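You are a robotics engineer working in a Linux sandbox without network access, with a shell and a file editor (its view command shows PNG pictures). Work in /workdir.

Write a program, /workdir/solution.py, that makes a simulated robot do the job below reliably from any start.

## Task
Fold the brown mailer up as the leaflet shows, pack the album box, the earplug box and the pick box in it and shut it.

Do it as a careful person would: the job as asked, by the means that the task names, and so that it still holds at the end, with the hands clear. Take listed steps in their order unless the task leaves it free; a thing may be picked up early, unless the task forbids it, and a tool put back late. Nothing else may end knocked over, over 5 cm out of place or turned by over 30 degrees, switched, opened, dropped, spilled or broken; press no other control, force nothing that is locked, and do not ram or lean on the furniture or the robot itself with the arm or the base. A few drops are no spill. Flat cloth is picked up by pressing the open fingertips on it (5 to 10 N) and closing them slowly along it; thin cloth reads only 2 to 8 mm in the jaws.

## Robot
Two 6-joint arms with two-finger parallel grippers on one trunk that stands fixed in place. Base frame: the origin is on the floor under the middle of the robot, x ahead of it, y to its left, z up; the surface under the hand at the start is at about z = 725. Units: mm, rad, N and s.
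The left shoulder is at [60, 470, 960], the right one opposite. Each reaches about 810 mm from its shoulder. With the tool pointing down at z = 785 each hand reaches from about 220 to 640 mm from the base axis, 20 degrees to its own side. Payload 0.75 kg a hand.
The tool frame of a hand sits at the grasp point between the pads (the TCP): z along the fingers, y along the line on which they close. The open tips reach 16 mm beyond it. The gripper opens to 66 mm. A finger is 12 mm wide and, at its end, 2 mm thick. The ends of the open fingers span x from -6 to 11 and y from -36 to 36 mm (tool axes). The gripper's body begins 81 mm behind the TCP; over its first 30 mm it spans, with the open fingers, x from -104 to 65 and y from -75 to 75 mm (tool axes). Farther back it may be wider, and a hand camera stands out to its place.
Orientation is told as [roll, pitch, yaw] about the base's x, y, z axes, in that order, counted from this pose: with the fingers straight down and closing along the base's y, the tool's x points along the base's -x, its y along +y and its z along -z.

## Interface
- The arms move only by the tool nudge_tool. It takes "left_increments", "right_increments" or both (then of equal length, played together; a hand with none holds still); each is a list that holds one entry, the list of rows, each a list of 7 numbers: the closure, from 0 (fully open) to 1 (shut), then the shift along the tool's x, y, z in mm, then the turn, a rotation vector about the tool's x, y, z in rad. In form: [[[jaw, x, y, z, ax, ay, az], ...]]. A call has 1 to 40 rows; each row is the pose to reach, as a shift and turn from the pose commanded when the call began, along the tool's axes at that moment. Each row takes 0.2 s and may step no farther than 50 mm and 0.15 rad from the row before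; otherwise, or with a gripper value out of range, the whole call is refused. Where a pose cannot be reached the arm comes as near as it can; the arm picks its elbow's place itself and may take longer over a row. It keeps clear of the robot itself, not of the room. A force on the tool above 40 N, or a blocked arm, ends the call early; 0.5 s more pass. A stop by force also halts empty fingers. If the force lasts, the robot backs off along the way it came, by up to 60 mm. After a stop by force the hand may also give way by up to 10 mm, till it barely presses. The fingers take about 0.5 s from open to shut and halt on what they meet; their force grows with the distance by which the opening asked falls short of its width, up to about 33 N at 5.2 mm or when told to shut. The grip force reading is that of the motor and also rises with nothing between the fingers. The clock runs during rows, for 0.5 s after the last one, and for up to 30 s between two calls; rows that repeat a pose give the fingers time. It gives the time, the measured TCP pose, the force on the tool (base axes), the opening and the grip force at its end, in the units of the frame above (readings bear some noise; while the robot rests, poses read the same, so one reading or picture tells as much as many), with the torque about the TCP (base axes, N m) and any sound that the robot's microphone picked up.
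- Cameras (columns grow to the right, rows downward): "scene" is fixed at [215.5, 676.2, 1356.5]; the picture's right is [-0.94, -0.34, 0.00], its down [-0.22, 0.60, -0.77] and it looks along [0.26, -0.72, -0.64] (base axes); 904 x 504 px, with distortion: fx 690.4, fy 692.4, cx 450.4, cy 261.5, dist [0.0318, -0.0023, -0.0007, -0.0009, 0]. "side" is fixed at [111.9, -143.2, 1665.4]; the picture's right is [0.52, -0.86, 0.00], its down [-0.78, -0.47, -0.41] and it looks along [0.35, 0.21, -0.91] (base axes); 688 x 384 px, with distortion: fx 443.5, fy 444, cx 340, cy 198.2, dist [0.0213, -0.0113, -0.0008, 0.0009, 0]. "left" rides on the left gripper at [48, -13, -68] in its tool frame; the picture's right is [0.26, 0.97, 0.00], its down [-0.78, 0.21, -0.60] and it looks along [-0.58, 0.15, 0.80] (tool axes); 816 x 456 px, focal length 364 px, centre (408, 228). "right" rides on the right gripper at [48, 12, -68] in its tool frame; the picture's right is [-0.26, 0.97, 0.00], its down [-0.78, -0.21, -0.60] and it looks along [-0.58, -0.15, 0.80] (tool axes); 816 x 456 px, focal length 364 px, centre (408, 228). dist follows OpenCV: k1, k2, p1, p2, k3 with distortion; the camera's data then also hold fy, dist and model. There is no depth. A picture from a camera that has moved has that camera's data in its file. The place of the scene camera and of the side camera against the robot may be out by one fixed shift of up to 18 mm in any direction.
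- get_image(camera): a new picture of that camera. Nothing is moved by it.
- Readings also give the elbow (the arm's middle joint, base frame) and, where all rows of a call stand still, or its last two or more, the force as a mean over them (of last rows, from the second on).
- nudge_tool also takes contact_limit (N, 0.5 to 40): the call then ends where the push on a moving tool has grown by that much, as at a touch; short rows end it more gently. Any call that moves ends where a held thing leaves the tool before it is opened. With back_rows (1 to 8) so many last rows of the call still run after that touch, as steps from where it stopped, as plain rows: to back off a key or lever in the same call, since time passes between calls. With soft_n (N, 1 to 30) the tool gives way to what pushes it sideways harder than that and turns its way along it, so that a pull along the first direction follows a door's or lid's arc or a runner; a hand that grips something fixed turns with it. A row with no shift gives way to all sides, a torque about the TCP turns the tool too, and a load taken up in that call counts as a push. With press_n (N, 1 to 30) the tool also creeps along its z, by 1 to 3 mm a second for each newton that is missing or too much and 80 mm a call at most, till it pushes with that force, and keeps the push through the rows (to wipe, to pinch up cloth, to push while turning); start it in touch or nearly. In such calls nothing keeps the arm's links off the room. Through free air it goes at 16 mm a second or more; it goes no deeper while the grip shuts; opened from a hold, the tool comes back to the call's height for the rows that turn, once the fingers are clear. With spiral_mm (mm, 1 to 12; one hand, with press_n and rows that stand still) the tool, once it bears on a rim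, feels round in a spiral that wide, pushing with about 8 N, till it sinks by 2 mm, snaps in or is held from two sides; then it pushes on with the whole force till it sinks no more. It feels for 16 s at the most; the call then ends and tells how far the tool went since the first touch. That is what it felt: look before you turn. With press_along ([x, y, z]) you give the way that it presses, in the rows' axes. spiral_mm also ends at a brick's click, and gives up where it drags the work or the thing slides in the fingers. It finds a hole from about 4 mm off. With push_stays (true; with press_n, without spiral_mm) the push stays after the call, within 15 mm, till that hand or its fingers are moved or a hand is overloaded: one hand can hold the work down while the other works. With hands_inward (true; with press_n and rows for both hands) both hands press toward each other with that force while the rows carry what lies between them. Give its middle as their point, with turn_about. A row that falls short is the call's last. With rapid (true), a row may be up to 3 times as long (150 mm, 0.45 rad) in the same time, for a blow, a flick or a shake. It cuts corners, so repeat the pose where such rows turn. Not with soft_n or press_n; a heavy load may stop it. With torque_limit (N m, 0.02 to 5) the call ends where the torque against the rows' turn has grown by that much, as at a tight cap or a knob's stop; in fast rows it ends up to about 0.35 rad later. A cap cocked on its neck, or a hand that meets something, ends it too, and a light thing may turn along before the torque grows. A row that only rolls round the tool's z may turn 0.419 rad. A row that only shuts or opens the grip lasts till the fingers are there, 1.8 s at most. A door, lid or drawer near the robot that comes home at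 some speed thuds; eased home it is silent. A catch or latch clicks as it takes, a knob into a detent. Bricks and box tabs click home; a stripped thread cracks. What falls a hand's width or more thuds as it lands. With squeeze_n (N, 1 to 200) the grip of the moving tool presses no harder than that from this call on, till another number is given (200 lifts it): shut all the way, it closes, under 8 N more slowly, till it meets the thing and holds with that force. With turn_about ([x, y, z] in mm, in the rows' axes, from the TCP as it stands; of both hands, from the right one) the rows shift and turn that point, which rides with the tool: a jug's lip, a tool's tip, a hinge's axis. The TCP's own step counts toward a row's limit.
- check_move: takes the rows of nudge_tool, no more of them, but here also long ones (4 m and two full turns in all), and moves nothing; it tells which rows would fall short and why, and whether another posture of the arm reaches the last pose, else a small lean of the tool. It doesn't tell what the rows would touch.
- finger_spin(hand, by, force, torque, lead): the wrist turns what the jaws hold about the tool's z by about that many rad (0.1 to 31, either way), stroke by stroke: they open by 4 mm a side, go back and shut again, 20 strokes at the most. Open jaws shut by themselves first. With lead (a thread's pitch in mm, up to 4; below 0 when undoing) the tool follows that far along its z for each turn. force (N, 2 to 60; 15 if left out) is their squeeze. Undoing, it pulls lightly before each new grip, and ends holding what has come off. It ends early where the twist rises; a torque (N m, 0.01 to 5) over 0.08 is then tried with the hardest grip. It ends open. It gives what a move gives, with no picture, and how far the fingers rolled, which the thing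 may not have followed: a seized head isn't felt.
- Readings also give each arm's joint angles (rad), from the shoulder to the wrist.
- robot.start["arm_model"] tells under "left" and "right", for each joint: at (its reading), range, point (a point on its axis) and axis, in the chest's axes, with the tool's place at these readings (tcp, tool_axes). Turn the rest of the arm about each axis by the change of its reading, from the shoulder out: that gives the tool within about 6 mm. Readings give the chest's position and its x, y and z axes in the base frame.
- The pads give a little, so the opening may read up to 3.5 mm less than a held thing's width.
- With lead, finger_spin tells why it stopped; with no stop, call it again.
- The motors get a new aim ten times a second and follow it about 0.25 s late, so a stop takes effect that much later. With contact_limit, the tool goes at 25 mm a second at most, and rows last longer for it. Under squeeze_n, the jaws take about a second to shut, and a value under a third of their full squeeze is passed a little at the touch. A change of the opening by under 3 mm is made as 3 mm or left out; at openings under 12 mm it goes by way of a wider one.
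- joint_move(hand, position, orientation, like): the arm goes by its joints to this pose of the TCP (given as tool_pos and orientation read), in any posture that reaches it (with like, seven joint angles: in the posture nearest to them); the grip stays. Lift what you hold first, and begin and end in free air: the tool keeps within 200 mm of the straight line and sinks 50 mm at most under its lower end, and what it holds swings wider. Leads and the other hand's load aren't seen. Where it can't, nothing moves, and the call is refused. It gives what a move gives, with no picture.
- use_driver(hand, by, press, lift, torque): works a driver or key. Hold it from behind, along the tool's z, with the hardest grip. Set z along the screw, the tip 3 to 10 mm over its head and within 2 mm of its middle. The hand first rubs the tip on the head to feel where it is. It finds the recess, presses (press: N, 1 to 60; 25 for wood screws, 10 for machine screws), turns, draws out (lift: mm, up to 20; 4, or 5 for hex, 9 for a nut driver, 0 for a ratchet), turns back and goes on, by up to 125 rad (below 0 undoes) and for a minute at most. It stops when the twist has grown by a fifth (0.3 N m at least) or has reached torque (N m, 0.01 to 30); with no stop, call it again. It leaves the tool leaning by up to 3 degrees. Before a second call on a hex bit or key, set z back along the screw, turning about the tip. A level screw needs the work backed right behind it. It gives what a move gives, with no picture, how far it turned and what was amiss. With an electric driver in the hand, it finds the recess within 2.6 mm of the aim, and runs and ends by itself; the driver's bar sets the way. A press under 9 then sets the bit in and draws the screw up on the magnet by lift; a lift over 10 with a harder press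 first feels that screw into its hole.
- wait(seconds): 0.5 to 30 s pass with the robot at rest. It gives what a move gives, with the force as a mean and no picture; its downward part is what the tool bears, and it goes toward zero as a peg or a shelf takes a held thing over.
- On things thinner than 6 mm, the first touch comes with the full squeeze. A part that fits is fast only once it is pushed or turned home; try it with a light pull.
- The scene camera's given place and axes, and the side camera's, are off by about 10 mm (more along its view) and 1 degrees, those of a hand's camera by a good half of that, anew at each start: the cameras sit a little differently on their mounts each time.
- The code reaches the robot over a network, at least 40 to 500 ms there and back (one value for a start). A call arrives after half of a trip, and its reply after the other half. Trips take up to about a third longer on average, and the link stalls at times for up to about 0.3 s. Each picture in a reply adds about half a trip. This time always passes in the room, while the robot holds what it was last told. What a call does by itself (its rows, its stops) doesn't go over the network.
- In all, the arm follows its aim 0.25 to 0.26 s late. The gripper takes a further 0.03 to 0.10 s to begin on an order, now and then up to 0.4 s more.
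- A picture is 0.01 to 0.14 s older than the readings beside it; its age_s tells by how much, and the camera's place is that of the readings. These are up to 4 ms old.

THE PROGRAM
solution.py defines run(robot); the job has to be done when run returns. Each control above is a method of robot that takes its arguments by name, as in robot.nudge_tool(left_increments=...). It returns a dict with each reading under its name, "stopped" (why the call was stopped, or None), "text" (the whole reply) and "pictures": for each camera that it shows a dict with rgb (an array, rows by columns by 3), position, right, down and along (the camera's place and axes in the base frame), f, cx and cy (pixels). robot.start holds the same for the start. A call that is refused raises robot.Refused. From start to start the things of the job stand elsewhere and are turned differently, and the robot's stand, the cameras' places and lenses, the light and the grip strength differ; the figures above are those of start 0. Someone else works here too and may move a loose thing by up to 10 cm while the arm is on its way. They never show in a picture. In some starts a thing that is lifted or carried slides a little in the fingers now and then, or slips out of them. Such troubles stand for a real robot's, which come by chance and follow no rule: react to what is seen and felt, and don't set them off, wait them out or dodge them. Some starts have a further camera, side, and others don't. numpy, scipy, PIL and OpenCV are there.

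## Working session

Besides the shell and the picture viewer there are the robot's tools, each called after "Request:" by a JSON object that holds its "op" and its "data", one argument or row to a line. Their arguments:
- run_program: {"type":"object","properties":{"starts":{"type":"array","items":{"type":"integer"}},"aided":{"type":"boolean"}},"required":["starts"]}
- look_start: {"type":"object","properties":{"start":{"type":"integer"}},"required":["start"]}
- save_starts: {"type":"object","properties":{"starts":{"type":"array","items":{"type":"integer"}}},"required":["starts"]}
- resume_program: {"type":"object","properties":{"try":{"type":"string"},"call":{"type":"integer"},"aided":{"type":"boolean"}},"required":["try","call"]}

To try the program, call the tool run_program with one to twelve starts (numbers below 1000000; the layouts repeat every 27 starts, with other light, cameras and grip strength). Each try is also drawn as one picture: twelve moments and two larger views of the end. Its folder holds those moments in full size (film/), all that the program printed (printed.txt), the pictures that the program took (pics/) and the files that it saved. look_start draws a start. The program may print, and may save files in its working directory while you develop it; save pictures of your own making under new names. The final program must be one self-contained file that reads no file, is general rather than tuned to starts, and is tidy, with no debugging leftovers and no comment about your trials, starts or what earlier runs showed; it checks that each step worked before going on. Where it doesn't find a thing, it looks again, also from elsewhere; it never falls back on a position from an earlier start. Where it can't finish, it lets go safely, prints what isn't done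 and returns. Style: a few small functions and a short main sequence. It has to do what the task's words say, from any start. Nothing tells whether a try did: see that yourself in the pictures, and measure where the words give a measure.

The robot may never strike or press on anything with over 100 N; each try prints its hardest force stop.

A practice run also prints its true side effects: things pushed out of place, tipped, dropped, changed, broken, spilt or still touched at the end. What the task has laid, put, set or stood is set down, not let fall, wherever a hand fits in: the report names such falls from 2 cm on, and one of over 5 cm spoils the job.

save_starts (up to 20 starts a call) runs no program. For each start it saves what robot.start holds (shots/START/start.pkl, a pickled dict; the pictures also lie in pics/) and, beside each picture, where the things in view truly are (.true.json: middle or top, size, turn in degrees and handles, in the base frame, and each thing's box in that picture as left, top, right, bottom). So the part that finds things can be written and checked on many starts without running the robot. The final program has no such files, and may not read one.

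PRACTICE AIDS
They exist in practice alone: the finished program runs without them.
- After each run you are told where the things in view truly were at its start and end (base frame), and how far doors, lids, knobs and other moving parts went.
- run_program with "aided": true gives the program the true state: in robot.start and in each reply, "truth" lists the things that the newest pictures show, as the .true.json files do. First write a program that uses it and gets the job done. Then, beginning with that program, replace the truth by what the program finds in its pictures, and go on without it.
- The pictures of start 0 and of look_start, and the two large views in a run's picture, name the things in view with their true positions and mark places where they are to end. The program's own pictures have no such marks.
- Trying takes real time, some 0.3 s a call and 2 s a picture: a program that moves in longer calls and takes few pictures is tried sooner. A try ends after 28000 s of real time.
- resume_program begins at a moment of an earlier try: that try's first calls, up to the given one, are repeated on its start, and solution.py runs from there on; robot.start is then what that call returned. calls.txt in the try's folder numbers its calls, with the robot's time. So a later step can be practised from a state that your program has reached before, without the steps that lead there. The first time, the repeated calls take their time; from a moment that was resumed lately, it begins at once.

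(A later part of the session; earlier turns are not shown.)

View /workdir/runs/028_start21/film.png

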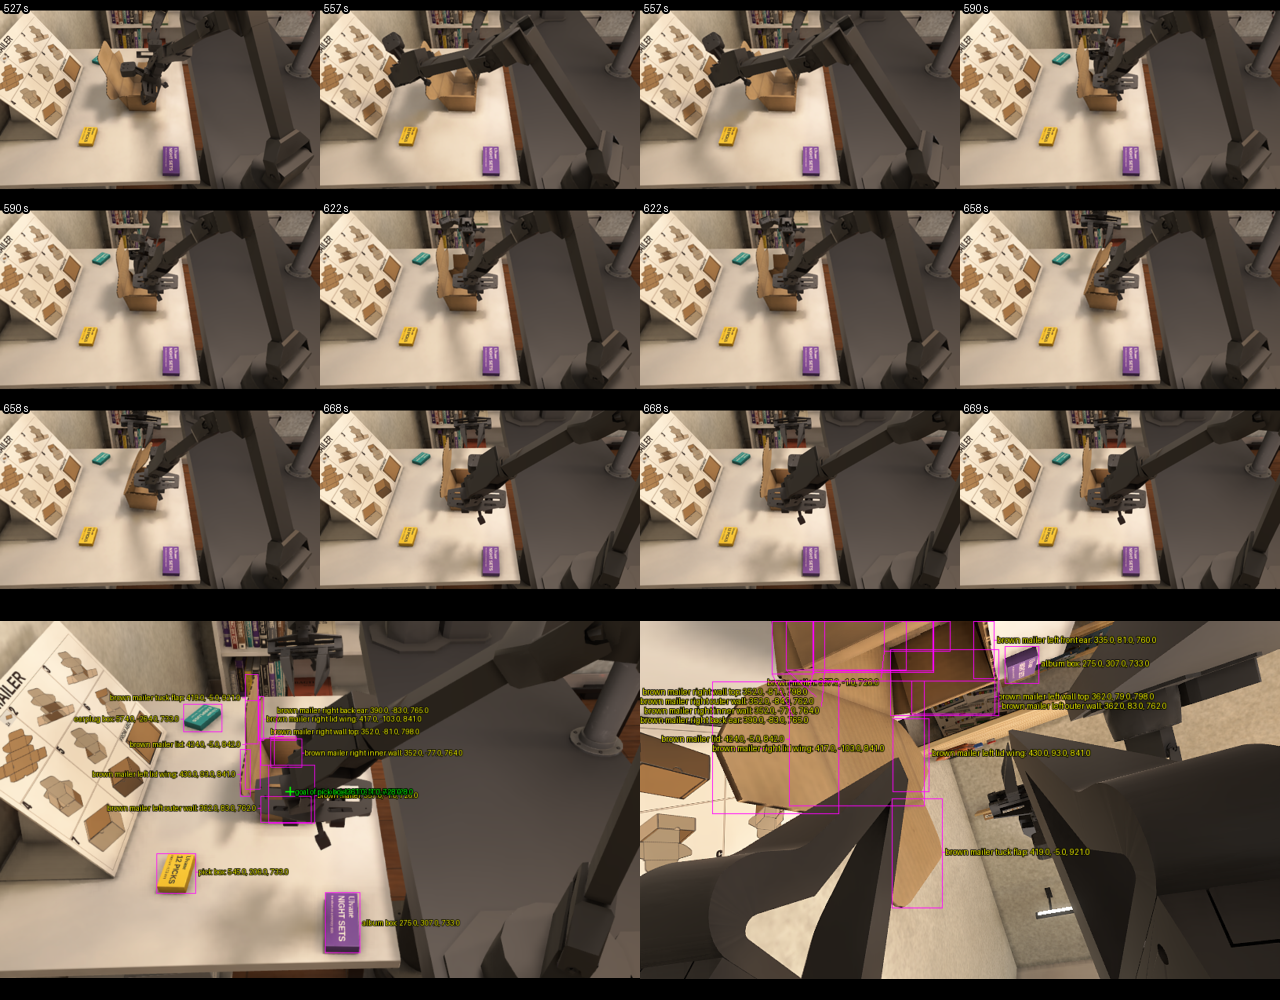

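```bash
cd /workdir && cat src/kin.py src/motion.py src/model.py src/common.py
```

```text
from collections import namedtuple

import numpy as np
import cv2
from scipy.spatial.transform import Rotation as Rot

SIDE = {"left": 1.0, "right": -1.0}
DOWN = np.diag([-1.0, 1.0, -1.0])
UPPER_ARM, FOREARM, HAND = np.array([59.55, 0.0, 300.0]), 300.0, 199.7
JOINT_RANGE = np.array([[-3.05, 3.05], [-1.81, 1.22], [0.035, 3.1], [-3.05, 3.05], [-1.83, 2.19], [-3.05, 3.05]])


def rx(a):
    c, s = np.cos(a), np.sin(a)
    return np.array([[1, 0, 0], [0, c, -s], [0, s, c]])


def ry(a):
    c, s = np.cos(a), np.sin(a)
    return np.array([[c, 0, s], [0, 1, 0], [-s, 0, c]])


def rz(a):
    c, s = np.cos(a), np.sin(a)
    return np.array([[c, -s, 0], [s, c, 0], [0, 0, 1]])


def rotvec(R):
    return cv2.Rodrigues(np.ascontiguousarray(R, float))[0].ravel()


def rotmat(w):
    return cv2.Rodrigues(np.asarray(w, float))[0]


def ori2R(o):
    return Rot.from_euler("xyz", o).as_matrix() @ DOWN


def R2ori(R):
    return Rot.from_matrix(R @ DOWN.T).as_euler("xyz")


def shoulder(hand):
    return np.array([60.0, 470.0 * SIDE[hand], 960.0])


def joints_of(reply, hand):
    q, s = reply[hand + "_joint angles"], -SIDE[hand]
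    return np.array([s * q[0], q[1], q[3], s * q[4], q[5], s * q[6]])


def chain(hand, q):
    """Joint axes, points on them, and the tool's place and axes."""
    R0 = rz(q[0]); R1 = R0 @ ry(q[1]); R2 = R1 @ ry(q[2]); R3 = R2 @ rz(q[3]); R4 = R3 @ ry(q[4]); R = R4 @ rz(q[5])
    s = shoulder(hand); e = s + R1 @ UPPER_ARM; w = e + FOREARM * R2[:, 2]
    axes = np.array([R0[:, 2], R0[:, 1], R0[:, 1], R2[:, 2], R3[:, 1], R[:, 2]])
    return axes, np.array([s, s, e, w, w, w]), w + HAND * R[:, 2], R


def fk(hand, q):
    return chain(hand, q)[2:]


def ik(hand, p, R):
    w = p - HAND * R[:, 2] - shoulder(hand)
    a = np.linalg.norm(UPPER_ARM); lean = np.arctan2(UPPER_ARM[0], UPPER_ARM[2])
    r, d = np.hypot(w[0], w[1]), np.linalg.norm(w)
    c = (d * d - a * a - FOREARM ** 2) / (2 * a * FOREARM)
    bend = np.arccos(np.clip(c, -1, 1))
    q0 = np.arctan2(w[1], w[0])
    q1 = np.arctan2(r, w[2]) - np.arctan2(FOREARM * np.sin(bend), a + FOREARM * np.cos(bend)) - lean
    q2 = bend + lean
    W = (rz(q0) @ ry(q1 + q2)).T @ R
    return np.array([q0, q1, q2, np.arctan2(W[1, 2], W[0, 2]), np.arccos(np.clip(W[2, 2], -1, 1)), np.arctan2(W[2, 1], -W[2, 0])])


def gravity_torque(hand, q):
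    """Rough torque (N m) that the arm's own weight puts on each joint."""
    axes, at, _, R = chain(hand, q)
    links = [((at[1] + at[2]) / 2, 0.8, 2), ((at[2] + at[3]) / 2, 1.2, 4), (at[3] + R @ [-15, 0, 95], 0.85, 6)]
    torque = np.zeros(6)
    for centre, mass, n in links:
        arm = (centre - at[:n]) / 1000
        torque[:n] += 9.81 * mass * (axes[:n, 1] * arm[:, 0] - axes[:n, 0] * arm[:, 1])
    return torque


def true_pose(hand, q, errors):
    """The TCP's real pose at the joint readings q, given the joints' offsets and the links' sag."""
    return fk(hand, q + joint_error(hand, q, errors))


def joint_error(hand, q, errors):
    e = errors[:6].copy()
    e[1:3] += errors[6:8] * gravity_torque(hand, q)[1:3]
    return e


TIP = 16.0
SAG = np.array([0, 2.25, 2.6, 15, 20, 0]) / 1000
FRICTION = np.array([4.5, 6.0, 10.5, 5.0, 5.0, 7.0]) / 1000
FRICTION_PER_LOAD = np.array([0, 0.85, 0, 0, 0, 0]) / 1000
STIFFNESS = np.array([55.0, 250.0, 220.0, 80.0, 80.0, 30.0])
Step = namedtuple("Step", "p R width push", defaults=[np.zeros(3)])


class Failed(Exception):
    pass


class Arm:
    """One arm. Poses are those of the point between the fingertips, where it really is."""

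    def __init__(self, hand, reply):
        self.hand, self.side = hand, SIDE[hand]
        self.errors = np.zeros(14)
        self.lag = np.zeros((2, 6))
        self.read(reply)
        self.sent = fk(hand, self.q)
        self.goal = Step(*self.pose(), self.width)

    def read(self, reply):
        h = self.hand
        self.q = joints_of(reply, h)
        self.width = reply[h + "_gripper_width"]
        self.force = np.array(reply[h + "_contact_force"])

    def pose(self):
        p, R = true_pose(self.hand, self.q, self.errors)
        return p + TIP * R[:, 2], R

    def joints_for(self, p, R):
        q = ik(self.hand, p - TIP * R[:, 2], R)
        return q - joint_error(self.hand, q, self.errors)

    def aim(self, q, way, push=np.zeros(3)):
        """The joint command that brings the soft joints to q, moving that way, with the fingertips pushing so (N)."""
        load = gravity_torque(self.hand, q)
        axes, points, p, R = chain(self.hand, q)
        strain = np.cross(axes, (p + TIP * R[:, 2] - points) / 1000) @ push / STIFFNESS
        learnt = self.lag.mean(0) + way * (self.lag[1] - self.lag[0]) / 2
        return q - SAG * load + way * (FRICTION + FRICTION_PER_LOAD * abs(load)) + learnt + strain

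    def rows(self, poses):
        """Joint commands, with the jaw's opening, that follow these poses."""
        at, way = (self.joints_for(*self.goal[:2]), self.way) if self.goal.push.any() else (self.q.copy(), np.zeros(6))
        out = []
        for p, R, width, push in poses:
            q = self.joints_for(p, R)
            moves = abs(q - at) > 0.0012
            way = np.where(moves, np.sign(q - at), way)
            at = np.where(moves, q, at)
            out.append((self.aim(q, way, push), width))
        self.way = way
        return out

    def learn(self):
        miss = self.joints_for(*self.goal[:2]) - self.q
        for j in np.flatnonzero(self.way):
            self.lag[int(self.way[j] > 0), j] += 0.3 * np.clip(miss[j], -0.006, 0.006)


def blend(a, b, t):
    return Step(a.p + t * (b.p - a.p), a.R @ rotmat(t * rotvec(a.R.T @ b.R)), a.width + t * (b.width - a.width), a.push + t * (b.push - a.push))


def timed(paths, speed):
    """Cuts paths with equally many waypoints into rows, played together, easing in and out."""
    spans = np.max([[max(np.linalg.norm(b[0] - a[0]), 330 * np.linalg.norm(rotvec(a[1].T @ b[1])), abs(b[2] - a[2]) / 2,
                         np.linalg.norm(b.push - a.push), 0.01)
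                     for a, b in zip(path, path[1:])] for path in paths], axis=0)
    marks = np.r_[0, np.cumsum(spans)]
    step, done, stops = speed / 5, 0.0, []
    while done < marks[-1]:
        left = marks[-1] - done
        done += min(step, max(0.6 * left, 2.0), max(1.5 * done, 0.5 * step))
        stops.append(min(done, marks[-1]))
    at = np.interp(stops, marks, np.arange(len(marks)))
    index = np.minimum(at.astype(int), len(spans) - 1)
    return [[blend(path[i], path[i + 1], a - i) for a, i in zip(at, index)] for path in paths]


class Body:
    """Both arms."""

    def __init__(self, robot):
        self.robot = robot
        self.left, self.right = self.arms = [Arm(hand, robot.start) for hand in SIDE]

    def take(self, reply):
        for arm in self.arms:
            arm.read(reply)
        self.reply = reply
        return reply

    def send(self, commands, **options):
        for first in range(0, len(next(iter(commands.values()))), 40):
            rows = {}
            for arm, command in commands.items():
                p0, R0 = arm.sent
                rows[arm.hand + "_increments"] = [[]]
                for q, width in command[first:first + 40]:
                    arm.sent = p, R = fk(arm.hand, q)
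                    row = [np.clip(1 - width / 66, 0, 1), *(R0.T @ (p - p0)), *rotvec(R0.T @ R)]
                    rows[arm.hand + "_increments"][0].append([round(float(x), 5) for x in row])
            reply = self.take(self.robot.nudge_tool(**rows, **options))
            if reply["stopped"] or "out of reach" in reply["text"]:
                raise Failed("a move ended early: " + str(reply["stopped"] or [t for t in reply["text"].split("\n") if "out of reach" in t]))

    def move(self, paths, speed=100, free=False, hold=0, rest=True, **options):
        """Moves each arm of paths through its waypoints (place, axes, opening)."""
        count = max(map(len, paths.values()))
        poses = timed([[arm.goal, *path, *path[-1:] * (count - len(path))] for arm, path in paths.items()], speed)
        commands = {}
        for arm, path in zip(paths, poses):
            commands[arm] = arm.rows(path + path[-1:] * (1 + hold))
            arm.goal = path[-1]
            if rest:
                commands[arm].append((arm.aim(arm.joints_for(*arm.goal[:2]), arm.way * 0.5, arm.goal.push), arm.goal.width))
        self.send(commands, **options)
        if free:
            for arm in paths:
                arm.learn()

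    def settle(self, arms, rounds=3, within=1.5, gain=1.0):
        """Bears on till the fingertips have got to their goals, as seen from above."""
        extra = {arm: np.zeros(6) for arm in arms}
        for _ in range(rounds):
            misses = {arm: (arm.goal.p - arm.pose()[0]) * [1, 1, not arm.goal.push[2]] for arm in arms}
            if max(map(np.linalg.norm, misses.values())) < within:
                break
            commands = {}
            for arm, miss in misses.items():
                want = arm.joints_for(*arm.goal[:2])
                extra[arm] += gain * np.clip(want - arm.joints_for(arm.goal.p - miss, arm.goal.R), -0.02, 0.02)
                commands[arm] = [(arm.aim(want, arm.way, arm.goal.push) + extra[arm], arm.goal.width)] * 2
            self.send(commands)

    def jump(self, arm, p, R):
        """Goes to a pose by the joints; from then on the commanded pose is known exactly."""
        arm.sent = fk(arm.hand, arm.aim(arm.joints_for(p, R), 0))
        arm.goal = Step(np.array(p, float), R, arm.goal.width)
        self.take(self.robot.joint_move(hand=arm.hand, position=arm.sent[0].tolist(), orientation=R2ori(arm.sent[1]).tolist()))


def mirrored(half):
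    return np.vstack([half, np.array(half)[::-1] * [1, -1]])


# panel: parent, a point of the crease, the way that the panel lies from it, outline (u, v on the flat blank)
PANELS = {
    "base": (None, (0, 0), (1, 0), mirrored([(-49, 83), (49, 83)])),
    "front": ("base", (-49, 0), (-1, 0), mirrored([(-119.5, 10), (-119.5, 80), (-49, 80)])),
    "back": ("base", (49, 0), (1, 0), mirrored([(49, 80), (120, 80)])),
    "lid": ("back", (120, 0), (1, 0), mirrored([(120, 72), (214.4, 72)])),
    "tuck": ("lid", (214.4, 0), (1, 0), mirrored([(214.4, 67.4), (257, 67.4), (265.3, 65.8), (272.6, 61.1), (277.5, 53.9), (279.2, 45.3)]))}
for _s in (1, -1):
    for _name, _parent, _v, _outline in [
            ("front ear", "front", 80, [(-117.5, 80), (-116.4, 99.5), (-102, 124.7), (-56, 124.7), (-52, 120.7), (-52, 80)]),
            ("back ear", "back", 80, [(52, 80), (52, 120.7), (56, 124.7), (102, 124.7), (116.4, 99.5), (117.5, 80)]),
            ("wing", "lid", 72, [(122, 72), (124.3, 82.8), (127.5, 92.9), (133, 103), (140.9, 113.6), (150.6, 123.8), (162.7, 133.8), (186, 133.8), (207.4, 72)]),
            ("outer", "base", 83, [(-50.5, 83), (-50.5, 154.4), (50.5, 154.4), (50.5, 83)]),
            ("top", ("outer", _s), 154.4, [(-46.5, 154.4), (-46.5, 161), (46.5, 161), (46.5, 154.4)]),
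            ("inner", ("top", _s), 161, [(-46.5, 161), (-43.4, 229.9), (43.4, 229.9), (46.5, 161)])]:
        PANELS[_name, _s] = (_parent, (0, _v * _s), (0, _s), (np.array(_outline) * [1, _s])[::_s])


def folded(angles, panel, points):
    """Where points of the flat blank's panel (u, v, height over the table) get to when the creases have these angles (degrees)."""
    points = np.asarray(points, float)
    while panel != "base":
        parent, crease, way, _ = PANELS[panel]
        pivot = np.array([*crease, CARD / 2])
        points = (points - pivot) @ rotmat(np.radians(angles.get(panel, 0)) * np.array([way[1], -way[0], 0])).T + pivot
        panel = parent
    return points


def tool(yaw=0.0, lean=0.0, toward=0.0):
    """Tool axes: turned by yaw about the vertical, then leant by lean so that the body moves toward that compass direction (degrees)."""
    yaw, lean, toward = np.radians([yaw, lean, toward])
    return rotmat(lean * np.array([-np.sin(toward), np.cos(toward), 0])) @ rz(yaw) @ DOWN


def at(pose, point, axes, width, finger=0, push=(0, 0, 0)):
    """The waypoint that puts one fingertip (finger +1 or -1 along the tool's y; 0: the middle) on a point of the mailer's frame."""
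    R = rz(pose[3]) @ axes
    return Step(placed(pose, point) - R @ [4, finger * width / 2, 0], R, float(width), rz(pose[3]) @ push)


SURVEY = [((-10, 125, 120), (-90, 0, 0)), ((-20, 130, 130), (-80, 25, 110)), ((-30, 110, 130), (-10, 0, 0)), ((0, 100, 130), (0, 25, 80)),
          ((50, 110, 130), (-120, 15, 20)), ((30, 160, 150), (-90, 12, -90))]


def survey(body, pose):
    views = []
    for arm in body.arms:
        s = arm.side
        park = arm.goal
        for k, ((u, v, z), (yaw, lean, toward)) in enumerate(SURVEY):
            body.move({arm: [at(pose, (u, v * s, z), tool(yaw * s, lean, toward * s), 66)]}, 150, free=True)
            view = look(body, arm.hand)
            view.edges = match_blank(view, pose, (40, 30, 20, 10, 5, 3, 3) if k == 0 else (20, 10, 5, 3, 3))
            views.append(view)
            pose, miss = calibrate(body.arms, views, pose)
            report(body, f"survey {len(view.edges[0])} {miss:.2f}", pose)
        body.move({arm: [park]}, 180)
    return pose
```

```bash
cd /workdir && cat src/ops.py src/devlog.py src/vision.py
```

```text
FLAT = CARD + 0.2


def way(body, arm, point, axes, width, finger=0, push=(0, 0, 0)):
    """A waypoint in the mailer's frame, told as for the left hand: v counts toward the arm's own side, finger 1 is the one at +v."""
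    flip = np.array([1, arm.side, 1])
    yaw, lean, toward = axes
    return at(body.mailer, flip * point, tool(yaw * arm.side, lean, toward * arm.side), width, finger * arm.side, flip * push)


def slack(step, by=(0, 0, 0)):
    return step._replace(p=step.p + by, push=np.zeros(3))


def press(body, arm, spot, axes, width, push, over=60):
    """Sets the fingertips on the card and keeps them pushing."""
    body.move({arm: [way(body, arm, (*spot, z), axes, width) for z in (over, 8)]}, 200, free=True)
    body.move({arm: [way(body, arm, (*spot, FLAT), axes, width, push=f) for f in ((0, 0, 0), push)]}, 50)


def let_go(body, arm, height=40):
    body.move({arm: [slack(arm.goal), slack(arm.goal, (0, 0, height))]}, 150, rest=False)


def face(angles, panel, point, force=0.0):
    """A point on a panel's outer face, and the push that folds the panel from there."""
    place, inside = folded(angles, panel, [(*point, 0), (*point, 1)])
    return place, force * (inside - place)


def prise(body, arm, u, rim, radius, top):
    """Pushes a fingertip against a flap's rim at v = rim and swings the flap up by it."""
    axes, width = (0, 25, 90), 40

    def on_rim(angle, force, down=0):
        c, s = np.cos(np.radians(angle)), np.sin(np.radians(angle))
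        return way(body, arm, (u, rim - radius + radius * c + s, CARD / 2 + radius * s - c), axes, width, 1, (0, -force * c, -force * s - down))
    body.move({arm: [way(body, arm, (u, rim + 7, z), axes, width, 1) for z in (60, 6)]}, 200, free=True)
    body.move({arm: [way(body, arm, (u, rim + 6, 0), axes, width, 1, (0, 0, f)) for f in (0, -3)] + [on_rim(0, 0, 3), on_rim(0, 10, 3)]}, 30, rest=False)
    body.move({arm: [on_rim(a, 10 - a / 15) for a in (4, 8, 12, 20, 30, 40, top)]}, 22, rest=False)
    report(body, "prised", [arm])
    body.move({arm: [slack(arm.goal), slack(arm.goal, rz(body.mailer[3]) @ (0, 25 * arm.side, 8))]}, 120, rest=False)


def under_wall(body, arm, wall, angle):
    """The waypoint with the lower finger under the end of the front or back wall."""
    front = wall == "front"
    place, push = face({wall: angle}, wall, (-104 if front else 104, np.interp(angle, (0, 30, 60), (77, 73, 68))), np.interp(angle, (0, 15, 40), (0, 3.3, 2.6)))
    axes = (np.clip(angle - 20, 0, 75), np.interp(angle, (0, 90, 130), (53, 55, 42)), 90) if front else (0, np.interp(angle, (0, 30), (53, 60)), 90)
    return way(body, arm, place + (0, 0, 1.5 * (angle < 5)), axes, 60, 1, push + (0, np.interp(angle, (0, 20, 60), (-4, -2, 0)), 0))


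def raise_wall(body, arm, wall, top):
    """Slides a finger under the prised ear and swings the wall up."""
    u = -104 if wall == "front" else 104
    body.move({arm: [way(body, arm, (u, 142, z), (0, 53, 90), 60, 1) for z in (35, 4)]}, 150, free=True)
    body.move({arm: [way(body, arm, (u, 110, 2), (0, 53, 90), 60, 1), way(body, arm, (u, 90, 1.5), (0, 53, 90), 60, 1, (0, -1, -1)), under_wall(body, arm, wall, 0)]}, 45, rest=False)
    report(body, "under", [arm])
    for part in np.array_split(np.linspace(0, top, 16)[1:], 3):
        body.move({arm: [under_wall(body, arm, wall, a) for a in part]}, 50, rest=False)
        report(body, f"{wall} {part[-1]:.0f}", [arm])


def behind_lid(body, arm, angle, v=52, force=0.7):
    place, push = face({"back": angle}, "tuck", (232, v), force)
    return way(body, arm, place, (-np.clip(angle, 0, 95), 60, 90), 40, 1, push)


def drag(body, goal):
    """Slides the mailer to another pose under the hands that bear on it."""
    start, paths = body.mailer, {}
    for arm in body.arms:
        own = rz(start[3]).T @ (arm.goal.p - start[:3])
        poses = np.linspace(start, goal, 6)
        along = np.gradient([placed(pose, own) for pose in poses], axis=0)
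        paths[arm] = [Step(placed(pose, own), rz(pose[3] - start[3]) @ arm.goal.R, arm.goal.width, 3.5 * d / max(np.linalg.norm(d), 1) - (0, 0, 6))
                      for pose, d in zip(poses, along)]
    body.move(paths, 60, rest=False)
    body.mailer = goal
    report(body, "dragged", body.arms)
    body.settle(body.arms, within=3)
    report(body, "settled", body.arms)
    body.move({arm: [arm.goal._replace(push=np.array([0, 0, -8.0]))] for arm in body.arms})


def hold_side(body, arm, force=14):
    press(body, arm, (0, 144), (-90, 38, 90), 50, (0, 0, -force))


def on_front(body, arm, z, width, push=0):
    return way(body, arm, (-50.5, 36 + 0.6 * (z - 50), z), (-90, 33, 90), width, 0, (0, 0, -push))


def grip_front(body, arm):
    """Takes the front wall between the fingers and bears down on it."""
    body.move({arm: [on_front(body, arm, z, 50) for z in (105, 50)]}, 200, free=True)
    body.move({arm: [on_front(body, arm, 50, 0)]}, 60, hold=2)
    body.move({arm: [on_front(body, arm, 50, 0, 12)]})


def leave_front(body, arm):
    body.move({arm: [on_front(body, arm, 50, 0)]})
    body.move({arm: [on_front(body, arm, 50, 30), on_front(body, arm, 50, 31), on_front(body, arm, 110, 30)]}, 150)


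def on_ear(body, arm, wall, angle, force=0.0):
    ear = (wall + " ear", 1)
    if wall == "front":
        place, push = face({wall: 90, ear: angle}, ear, (-80, 114), force)
        return way(body, arm, place - (np.interp(angle, (0, 60, 135), (6, 5, 0)), 0, 0), (5, 56, 98), 0, 0, push)
    place, push = face({wall: 80 + 6 * force * np.cos(np.radians(angle)), ear: angle}, ear, (80, 114), force)
    return way(body, arm, place + (np.interp(angle, (0, 60, 135), (4, 3, 0)), 0, 0), (-60, 60, np.interp(angle, (0, 90), (95, 110))), 0, 0, push)


def fold_ear(body, arm, wall, top=136, dwell=12):
    start = on_ear(body, arm, wall, -22)
    body.move({arm: [slack(start, (0, 70 * arm.side, 50)), slack(start, (0, 30 * arm.side, 10)), start]}, 200, free=True)
    for part in np.array_split(np.linspace(0, top, 12), 2):
        body.move({arm: [on_ear(body, arm, wall, a, 2) for a in part]}, 50, hold=dwell * (part[-1] == top), rest=False)
        report(body, f"{wall} ear {part[-1]:.0f}", [arm])
    body.move({arm: [on_ear(body, arm, wall, a) for a in (120, 95, 70)] + [slack(on_ear(body, arm, wall, 70), (0, 55 * arm.side, 20))]}, 120)
    report(body, "free")


def side_angles(outer, rolled):
    top = min(0.75 * rolled, 90)
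    return {("outer", 1): outer, ("top", 1): top, ("inner", 1): rolled - top}


def under_side(body, arm, angle, force=0.0):
    place, push = face(side_angles(angle, min(angle, 12) * force), ("inner", 1), (-15, 208), force)
    return way(body, arm, place, (0, 53, 90), 56, 1, push)


def raise_side(body, arm, holder):
    """The holder lifts the mailer so that a finger gets under the side wall's end; that finger swings the wall up."""
    held, turn = holder.goal, rz(body.mailer[3]) @ rx(np.radians(6) * arm.side) @ rz(-body.mailer[3])
    body.move({holder: [slack(held), slack(held, (0, 0, 16))._replace(R=turn @ held.R)],
               arm: [way(body, arm, (-15, 250, z), (0, 53, 90), 56, 1) for z in (50, 5)]}, 150)
    report(body, "lifted", [holder])
    body.move({arm: [way(body, arm, (-15, 208, 4), (0, 53, 90), 56, 1)]}, 100)
    body.move({holder: [slack(held), held], arm: [under_side(body, arm, a) for a in (6, 10)]}, 60, rest=False)
    report(body, "under", body.arms)
    for part in np.array_split(np.linspace(20, 88, 8), 2):
        body.move({arm: [under_side(body, arm, a, 1) for a in part]}, 100, rest=False)
        report(body, f"side {part[-1]:.0f}", [arm])


def leaning(out, back):
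    """The axes of a hand that closes along v and leans to its own side and toward the robot by these angles."""
    R = rx(-np.radians(out)) @ ry(-np.radians(back))
    lean, toward = np.degrees(np.arccos(R[2, 2])), np.degrees(np.arctan2(R[1, 2], R[0, 2]))
    rest = tool(0, lean, toward) @ DOWN
    return np.degrees(rotvec(rest.T @ R)[2]), lean, toward


def rolling(body, arm, outer, rolled, force=2.0):
    """The inward finger on the inner wall, the other one outside of the outer wall."""
    place, push = face(side_angles(outer, rolled), ("inner", 1), (-8, np.interp(rolled, (10, 70, 110, 160), (208, 200, 200, 204))), force)
    out = np.interp(rolled, (0, 12, 45, 90, 135, 180), (56, 48, 30, 18, 10, 2))
    width = np.clip((90 - place[1]) / np.cos(np.radians(out)), 0, 64) + np.interp(rolled, (60, 90, 150), (64, 6, 0))
    return way(body, arm, place, leaning(out, np.interp(rolled, (0, 45, 80, 110), (0, 5, 14, 20))), min(width, 64), -1, push)


def astride(body, arm, z, width, v=80, push=0):
    return way(body, arm, (0, v, z), leaning(0, 16), width, 0, (0, 0, -push))


def roll_side(body, arm):
    body.move({arm: [under_side(body, arm, a) for a in (70, 45)] + [slack(under_side(body, arm, 45), (0, 45 * arm.side, 0))]}, 200)
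    start = rolling(body, arm, 38, 0, 0)
    body.move({arm: [slack(start, (0, 45 * arm.side, -5)), start]}, 200)
    body.move({arm: [rolling(body, arm, *x) for x in [(50, 3), (70, 10), (90, 12), (90, 30), (90, 45), (90, 60), (90, 75), (90, 90)]]}, 90, rest=False)
    report(body, "rolled 90", [arm])
    body.move({arm: [rolling(body, arm, 90, a) for a in (105, 120, 135, 150)] + [astride(body, arm, 12, 38, 66)]}, 60, rest=False)
    report(body, "rolled 150", [arm])
    body.move({arm: [astride(body, arm, 12, 24, 73), astride(body, arm, 12, 9), astride(body, arm, 12, 0)]}, 25, hold=3)
    say(body, "squeezed", arm)
    body.move({arm: [astride(body, arm, 12, 0)]}, hold=3, squeeze_n=4)
    body.move({arm: [astride(body, arm, 5, 0, push=10)]}, 20); say(body, "seated", arm)
    body.move({arm: [astride(body, arm, 5, 0, push=14)]}, 20, hold=2, squeeze_n=200); say(body, "again", arm)
    body.move({arm: [astride(body, arm, 8, 30)]}, 100)
    body.move({arm: [slack(arm.goal, rz(body.mailer[3]) @ (-20, 0, 74)), slack(arm.goal, rz(body.mailer[3]) @ (-26, 50 * arm.side, 100))]}, 200); say(body, "off", arm)


def push_lid(body, arm, start, top):
    first = behind_lid(body, arm, start, 52, 0)
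    body.move({arm: [slack(first, (-40, 130 * arm.side, -20)), slack(first, (0, 60 * arm.side, 0)), first]}, 200)
    body.move({arm: [behind_lid(body, arm, a) for a in np.linspace(start, top, 5)]}, 100); report(body, "lid pushed", [arm])
    last = behind_lid(body, arm, 84, 52, 0)
    body.move({arm: [last, slack(last, (0, 70 * arm.side, 0))]}, 150); report(body, "lid free")


import pickle, base64


class Logged:
    """Development only: keeps every call and its reply."""
    def __init__(self, robot):
        self.r = robot; self.start = robot.start; self.Refused = robot.Refused
        self.log = [("start", {}, self.slim(robot.start))]
        self.truth = {}
        self.see(robot.start)
    def see(self, r):
        for t in r.get("truth") or []:
            self.truth[t["name"].replace("brown mailer ", "").replace("brown ", "")] = dict(t, call=len(self.log) - 1)
    def slim(self, r):
        o = {k: v for k, v in r.items() if k != "pictures"}
        o["pictures"] = {c: {a: b for a, b in p.items() if a != "rgb"} for c, p in (r.get("pictures") or {}).items()}
        return o
    def __getattr__(self, name):
        def call(**k):
            try:
                r = getattr(self.r, name)(**k)
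            except Exception as e:
                self.log.append((name, k, {"refused": str(e)})); raise
            self.log.append((name, k, self.slim(r))); self.see(r)
            return r
        return call
    def note(self, tag, **k):
        self.log[-1][2].setdefault("notes", []).append((tag, k))
    def save(self):
        pickle.dump(self.log, open("log.pkl", "wb"))


def short(n):
    n = n.replace("left ", "L").replace("right ", "R").replace("front ear", "fe").replace("back ear", "be").replace("lid wing", "wing").replace("wall top", "top")
    return n.replace(" wall", "").replace(" flap", "").replace("outer", "out").replace("inner", "in").replace(" ", "")


def angles(robot):
    now = len(robot.log) - 1
    m = robot.truth.get("mailer")
    if not m: return ""
    return f"M{m['centre'][0]:.0f},{m['centre'][1]:.0f},{m['yaw'] + 90:.0f}" + (f" t{m['tilt']:.0f} " if m['tilt'] else " ") + " ".join(
        f"{short(n)}={t['now']:.0f}" for n, t in sorted(robot.truth.items()) if "now" in t and t["call"] == now and abs(t["now"]) > 1.4)


def true_mailer(robot):
    m = robot.truth["mailer"]
    return np.array([m["centre"][0], m["centre"][1], TABLE_Z, np.radians(m["yaw"] + 90)])


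def checkpoint(body, name, **extra):
    extra.update(pose=body.mailer, offset=getattr(body, "offset", None))
    state = {a.hand: dict(vars(a), goal=tuple(a.goal)) for a in body.arms}
    body.robot.note("checkpoint", name=name, blob=base64.b64encode(pickle.dumps((state, extra))).decode())
    print("CHECKPOINT", name, len(body.robot.log) - 1)


def restore(body, blob):
    state, extra = pickle.loads(base64.b64decode(blob))
    for a in body.arms:
        vars(a).update(state[a.hand]); a.goal = Step(*a.goal)
    body.mailer, body.offset = extra['pose'], extra.get('offset')
    return extra


def report(body, tag, arms=(), *_):
    o = f"{len(body.robot.log) - 1} {tag}:"
    pose = getattr(body, "mailer", None)
    for a in arms if pose is not None else []:
        p, Rr = a.pose(); e = rz(pose[3]).T @ (p - a.goal[0]); p = rz(pose[3]).T @ (p + Rr @ [4, 0, 0] - pose[:3])
        o += f" {a.hand[0]}({p[0]:.0f},{p[1]:.0f},{p[2]:.0f}) e({e[0]:.0f},{e[1]:.0f},{e[2]:.0f})"
    body.robot.note("report", tag_=tag, **{a.hand: a.pose() for a in body.arms})
    print(o, "|", angles(body.robot))


def run(robot):
    robot = Logged(robot)
    np.set_printoptions(precision=2, suppress=True, linewidth=200)
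    try:
        main(robot)
    except Failed as e:
        print("FAILED", e)
    except Exception:
        import traceback; print(traceback.format_exc().replace('^', '').replace('~', '')[-600:])
    finally:
        robot.save()


def hinge(robot, name):
    return next((t["now"] for n, t in robot.truth.items() if "now" in t and short(n) == name), 0.0)


def follow(body):
    """Development only: moves body.mailer as the true mailer has moved."""
    if "mailer" not in body.robot.truth or globals().get("DRY"): return
    new = true_mailer(body.robot)
    if body.offset is None: body.offset = body.mailer - new
    body.mailer = new + body.offset


def say(body, tag, arm):
    report(body, f"{tag} w{arm.width} " + "".join(t for t in body.reply["text"].split("\n") if t.startswith("heard")), [arm])


from scipy.optimize import least_squares

TABLE_Z, CARD = 725.0, 2.8
OUTLINE = np.array([(-119.5, 10), (-119.5, 80), (-117.5, 80), (-116.4, 99.5), (-102, 124.7), (-56, 124.7), (-52, 120.7), (-52, 87),
                    (-50.5, 87), (-50.5, 154.2), (-46.5, 154.2), (-43.4, 229.9), (-10, 229.9), (-8, 232.7), (8, 232.7), (10, 229.9), (43.4, 229.9),
                    (46.5, 154.2), (50.5, 154.2), (50.5, 87), (52, 87), (52, 120.7), (56, 124.7), (102, 124.7), (116.4, 99.5), (117.5, 80),
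                    (119.5, 80), (122, 71.6), (124.3, 82.8), (127.5, 92.9), (133, 103), (140.9, 113.6), (150.6, 123.8), (162.7, 133.8), (186, 133.8),
                    (207.4, 73.6), (213.7, 73.8), (214.8, 67.4), (257, 67.4), (265.3, 65.8), (272.6, 61.1), (277.5, 53.9), (279.2, 45.3), (279.2, 0)])
OUTLINE = np.vstack([OUTLINE, OUTLINE[-2::-1] * [1, -1]])
HAND_CAMERA = {h: (np.array([47.6, -12.7 * s, -67.5]), np.array([[0.256 * s, 0.967, 0], [-0.776, 0.2055 * s, -0.5965], [-0.5765, 0.1527 * s, 0.8027]]))
               for h, s in SIDE.items()}


class View:
    """A picture with its camera's place c and axes R (rows: right, down, along)."""

    def __init__(self, picture, arm=None):
        self.rgb, self.arm = picture["rgb"], arm
        self.smooth = cv2.GaussianBlur(self.rgb.astype(np.float32), (0, 0), 0.8) + 1
        self.focal = np.array([picture["f"], picture.get("fy", picture["f"])])
        self.centre = np.array([picture["cx"], picture["cy"]])
        self.dist = np.array(picture.get("dist", np.zeros(5)))
        self.c, self.R = np.array(picture["position"], float), np.array([picture[k] for k in ("right", "down", "along")])
        if arm:
            self.q = arm.q.copy()
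            self.place(arm.errors)

    def place(self, errors):
        p, R = true_pose(self.arm.hand, self.q, errors)
        at, axes = HAND_CAMERA[self.arm.hand]
        self.c, self.R = p + R @ (at + errors[8:11]), axes @ rotmat(errors[11:14]) @ R.T

    def project(self, points):
        local = (points - self.c) @ self.R.T
        depth = np.maximum(local[..., 2], 5.0)
        x, y = local[..., 0] / depth, local[..., 1] / depth
        if self.dist.any():
            k1, k2, p1, p2, k3 = self.dist
            r2 = np.minimum(x * x + y * y, 2.0)
            g = 1 + r2 * (k1 + r2 * (k2 + r2 * k3))
            x, y = x * g + 2 * p1 * x * y + p2 * (r2 + 2 * x * x), y * g + p1 * (r2 + 2 * y * y) + 2 * p2 * x * y
        return np.stack([x, y], -1) * self.focal + self.centre

    def sees(self, pixels, margin=3):
        return np.all((pixels > margin) & (pixels < np.array(self.rgb.shape[1::-1]) - margin), axis=-1)

    def sample(self, pixels, image=None):
        return cv2.remap(self.smooth if image is None else image, pixels.astype(np.float32), None, cv2.INTER_LINEAR)


def placed(pose, points):
    """Points of a thing's own frame in the base frame; pose is x, y, z and the turn about z."""
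    return np.asarray(points, float) @ rz(pose[3]).T + pose[:3]


def rim_samples(polygon, step):
    points, outward = [], []
    for a, b in zip(polygon, polygon[1:]):
        length = np.linalg.norm(b - a)
        if length > 7:
            for t in np.linspace(2.5 / length, 1 - 2.5 / length, int(length / step) + 1):
                points.append([*(a + t * (b - a)), 0])
                outward.append([(a - b)[1] / length, (b - a)[0] / length, 0])
    return np.array(points), np.array(outward)


RIM, RIM_OUT = rim_samples(OUTLINE, 5)


def blank_edges(view, pose, radius):
    """Finds the flat blank's rim within radius pixels of where it is expected: points, their normals and places in the picture."""
    out = RIM_OUT @ rz(pose[3]).T
    faces_camera = ((view.c - placed(pose, RIM)) * out).sum(1) > 0
    own = RIM + np.outer(~faces_camera, [0, 0, CARD])
    points = placed(pose, own)
    at = view.project(points)
    along = view.project(points + np.cross(out, [0, 0, 1])) - at
    normal = along[:, ::-1] * [-1, 1] / (np.linalg.norm(along, axis=1)[:, None] + 1e-9)
    normal *= np.sign(((view.project(points + out) - at) * normal).sum(1))[:, None]
    steps = np.arange(-radius - 7, radius + 7.01, 0.5)
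    colour = view.sample(at[:, None] + steps[:, None] * normal[:, None]) + 1
    rise = colour[:, 16:-12, 2] - colour[:, 12:-16, 2]
    inner, outer = colour[:, :-28], colour[:, 24:-4]
    brown_to_pale = (np.log(inner[..., 0] / inner[..., 2] * outer[..., 2] / outer[..., 0]) > 0.2) & (inner[..., 0] > 0.4 * outer[..., 0]) & (outer[..., 2] > inner[..., 2])
    score = rise * brown_to_pale * np.exp(-0.5 * (steps[14:-14] / radius) ** 2)
    i, j = np.arange(len(at)), np.clip(score.argmax(1), 1, rise.shape[1] - 2)
    fine = np.clip(0.5 * (rise[i, j - 1] - rise[i, j + 1]) / np.minimum(rise[i, j - 1] - 2 * rise[i, j] + rise[i, j + 1], -1e-3), -1, 1)
    found = at + normal * (steps[14:-14][j] + 0.5 * fine)[:, None]
    good = (score[i, j] > 8) & view.sees(at) & view.sees(found) & ((points - view.c) @ view.R[2] > 20)
    return own[good], normal[good], found[good]


def edge_misses(view, pose, edges):
    own, normal, found = edges
    return ((view.project(placed(pose, own)) - found) * normal).sum(1)


def match_blank(view, pose, radii):
    """Lets the camera's pose float till the blank's rim fits the picture, and returns the rim as found."""
    for radius in radii:
        edges, c, R = blank_edges(view, pose, radius), view.c, view.R

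        def misses(x):
            view.c, view.R = c + x[3:], R @ rotmat(x[:3] / 300)
            return np.r_[edge_misses(view, pose, edges), x * 0.02]
        miss = misses(least_squares(misses, np.zeros(6), loss="cauchy", f_scale=max(radius / 6, 0.5), max_nfev=20).x)
    return tuple(e[abs(miss[:-6]) < 1.2] for e in edges)


ERROR_SPREAD = np.array([0.02, 0.015, 0.015, 0.04, 0.04, 0.04, 0.001, 0.002, 4, 4, 8, 0.008, 0.008, 0.008])


def calibrate(arms, views, pose):
    """Fits the arms' errors and the blank's pose to the rims found in the views."""
    def unpack(x):
        return np.array([pose[0] + x[0], pose[1] + x[1], TABLE_Z + x[2], pose[3] + x[3] / 200]), dict(zip(arms, x[4:].reshape(2, -1) * ERROR_SPREAD))

    def misses(x):
        where, errors = unpack(x)
        out = [x[4:], x[:4] / [20, 20, 0.5, 20]]
        for view in views:
            view.place(errors[view.arm])
            out.append(0.5 * edge_misses(view, where, view.edges))
        return np.concatenate(out)
    x = np.r_[np.zeros(4), *[arm.errors / ERROR_SPREAD for arm in arms]]
    for loss in ("linear", "soft_l1"):
        x = least_squares(misses, x, loss=loss, f_scale=2, max_nfev=8).x
    where, errors = unpack(x)
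    for arm in arms:
        q = arm.joints_for(*arm.goal[:2])
        arm.errors = errors[arm]
        p, R = true_pose(arm.hand, q, arm.errors)
        arm.goal = arm.goal._replace(p=p + TIP * R[:, 2], R=R)
    return where, 2 * np.sqrt(np.mean(misses(x)[len(x):] ** 2))


def look(body, camera):
    arm = {a.hand: a for a in body.arms}.get(camera)
    return View(body.robot.get_image(camera=camera)["pictures"][camera], arm)
```

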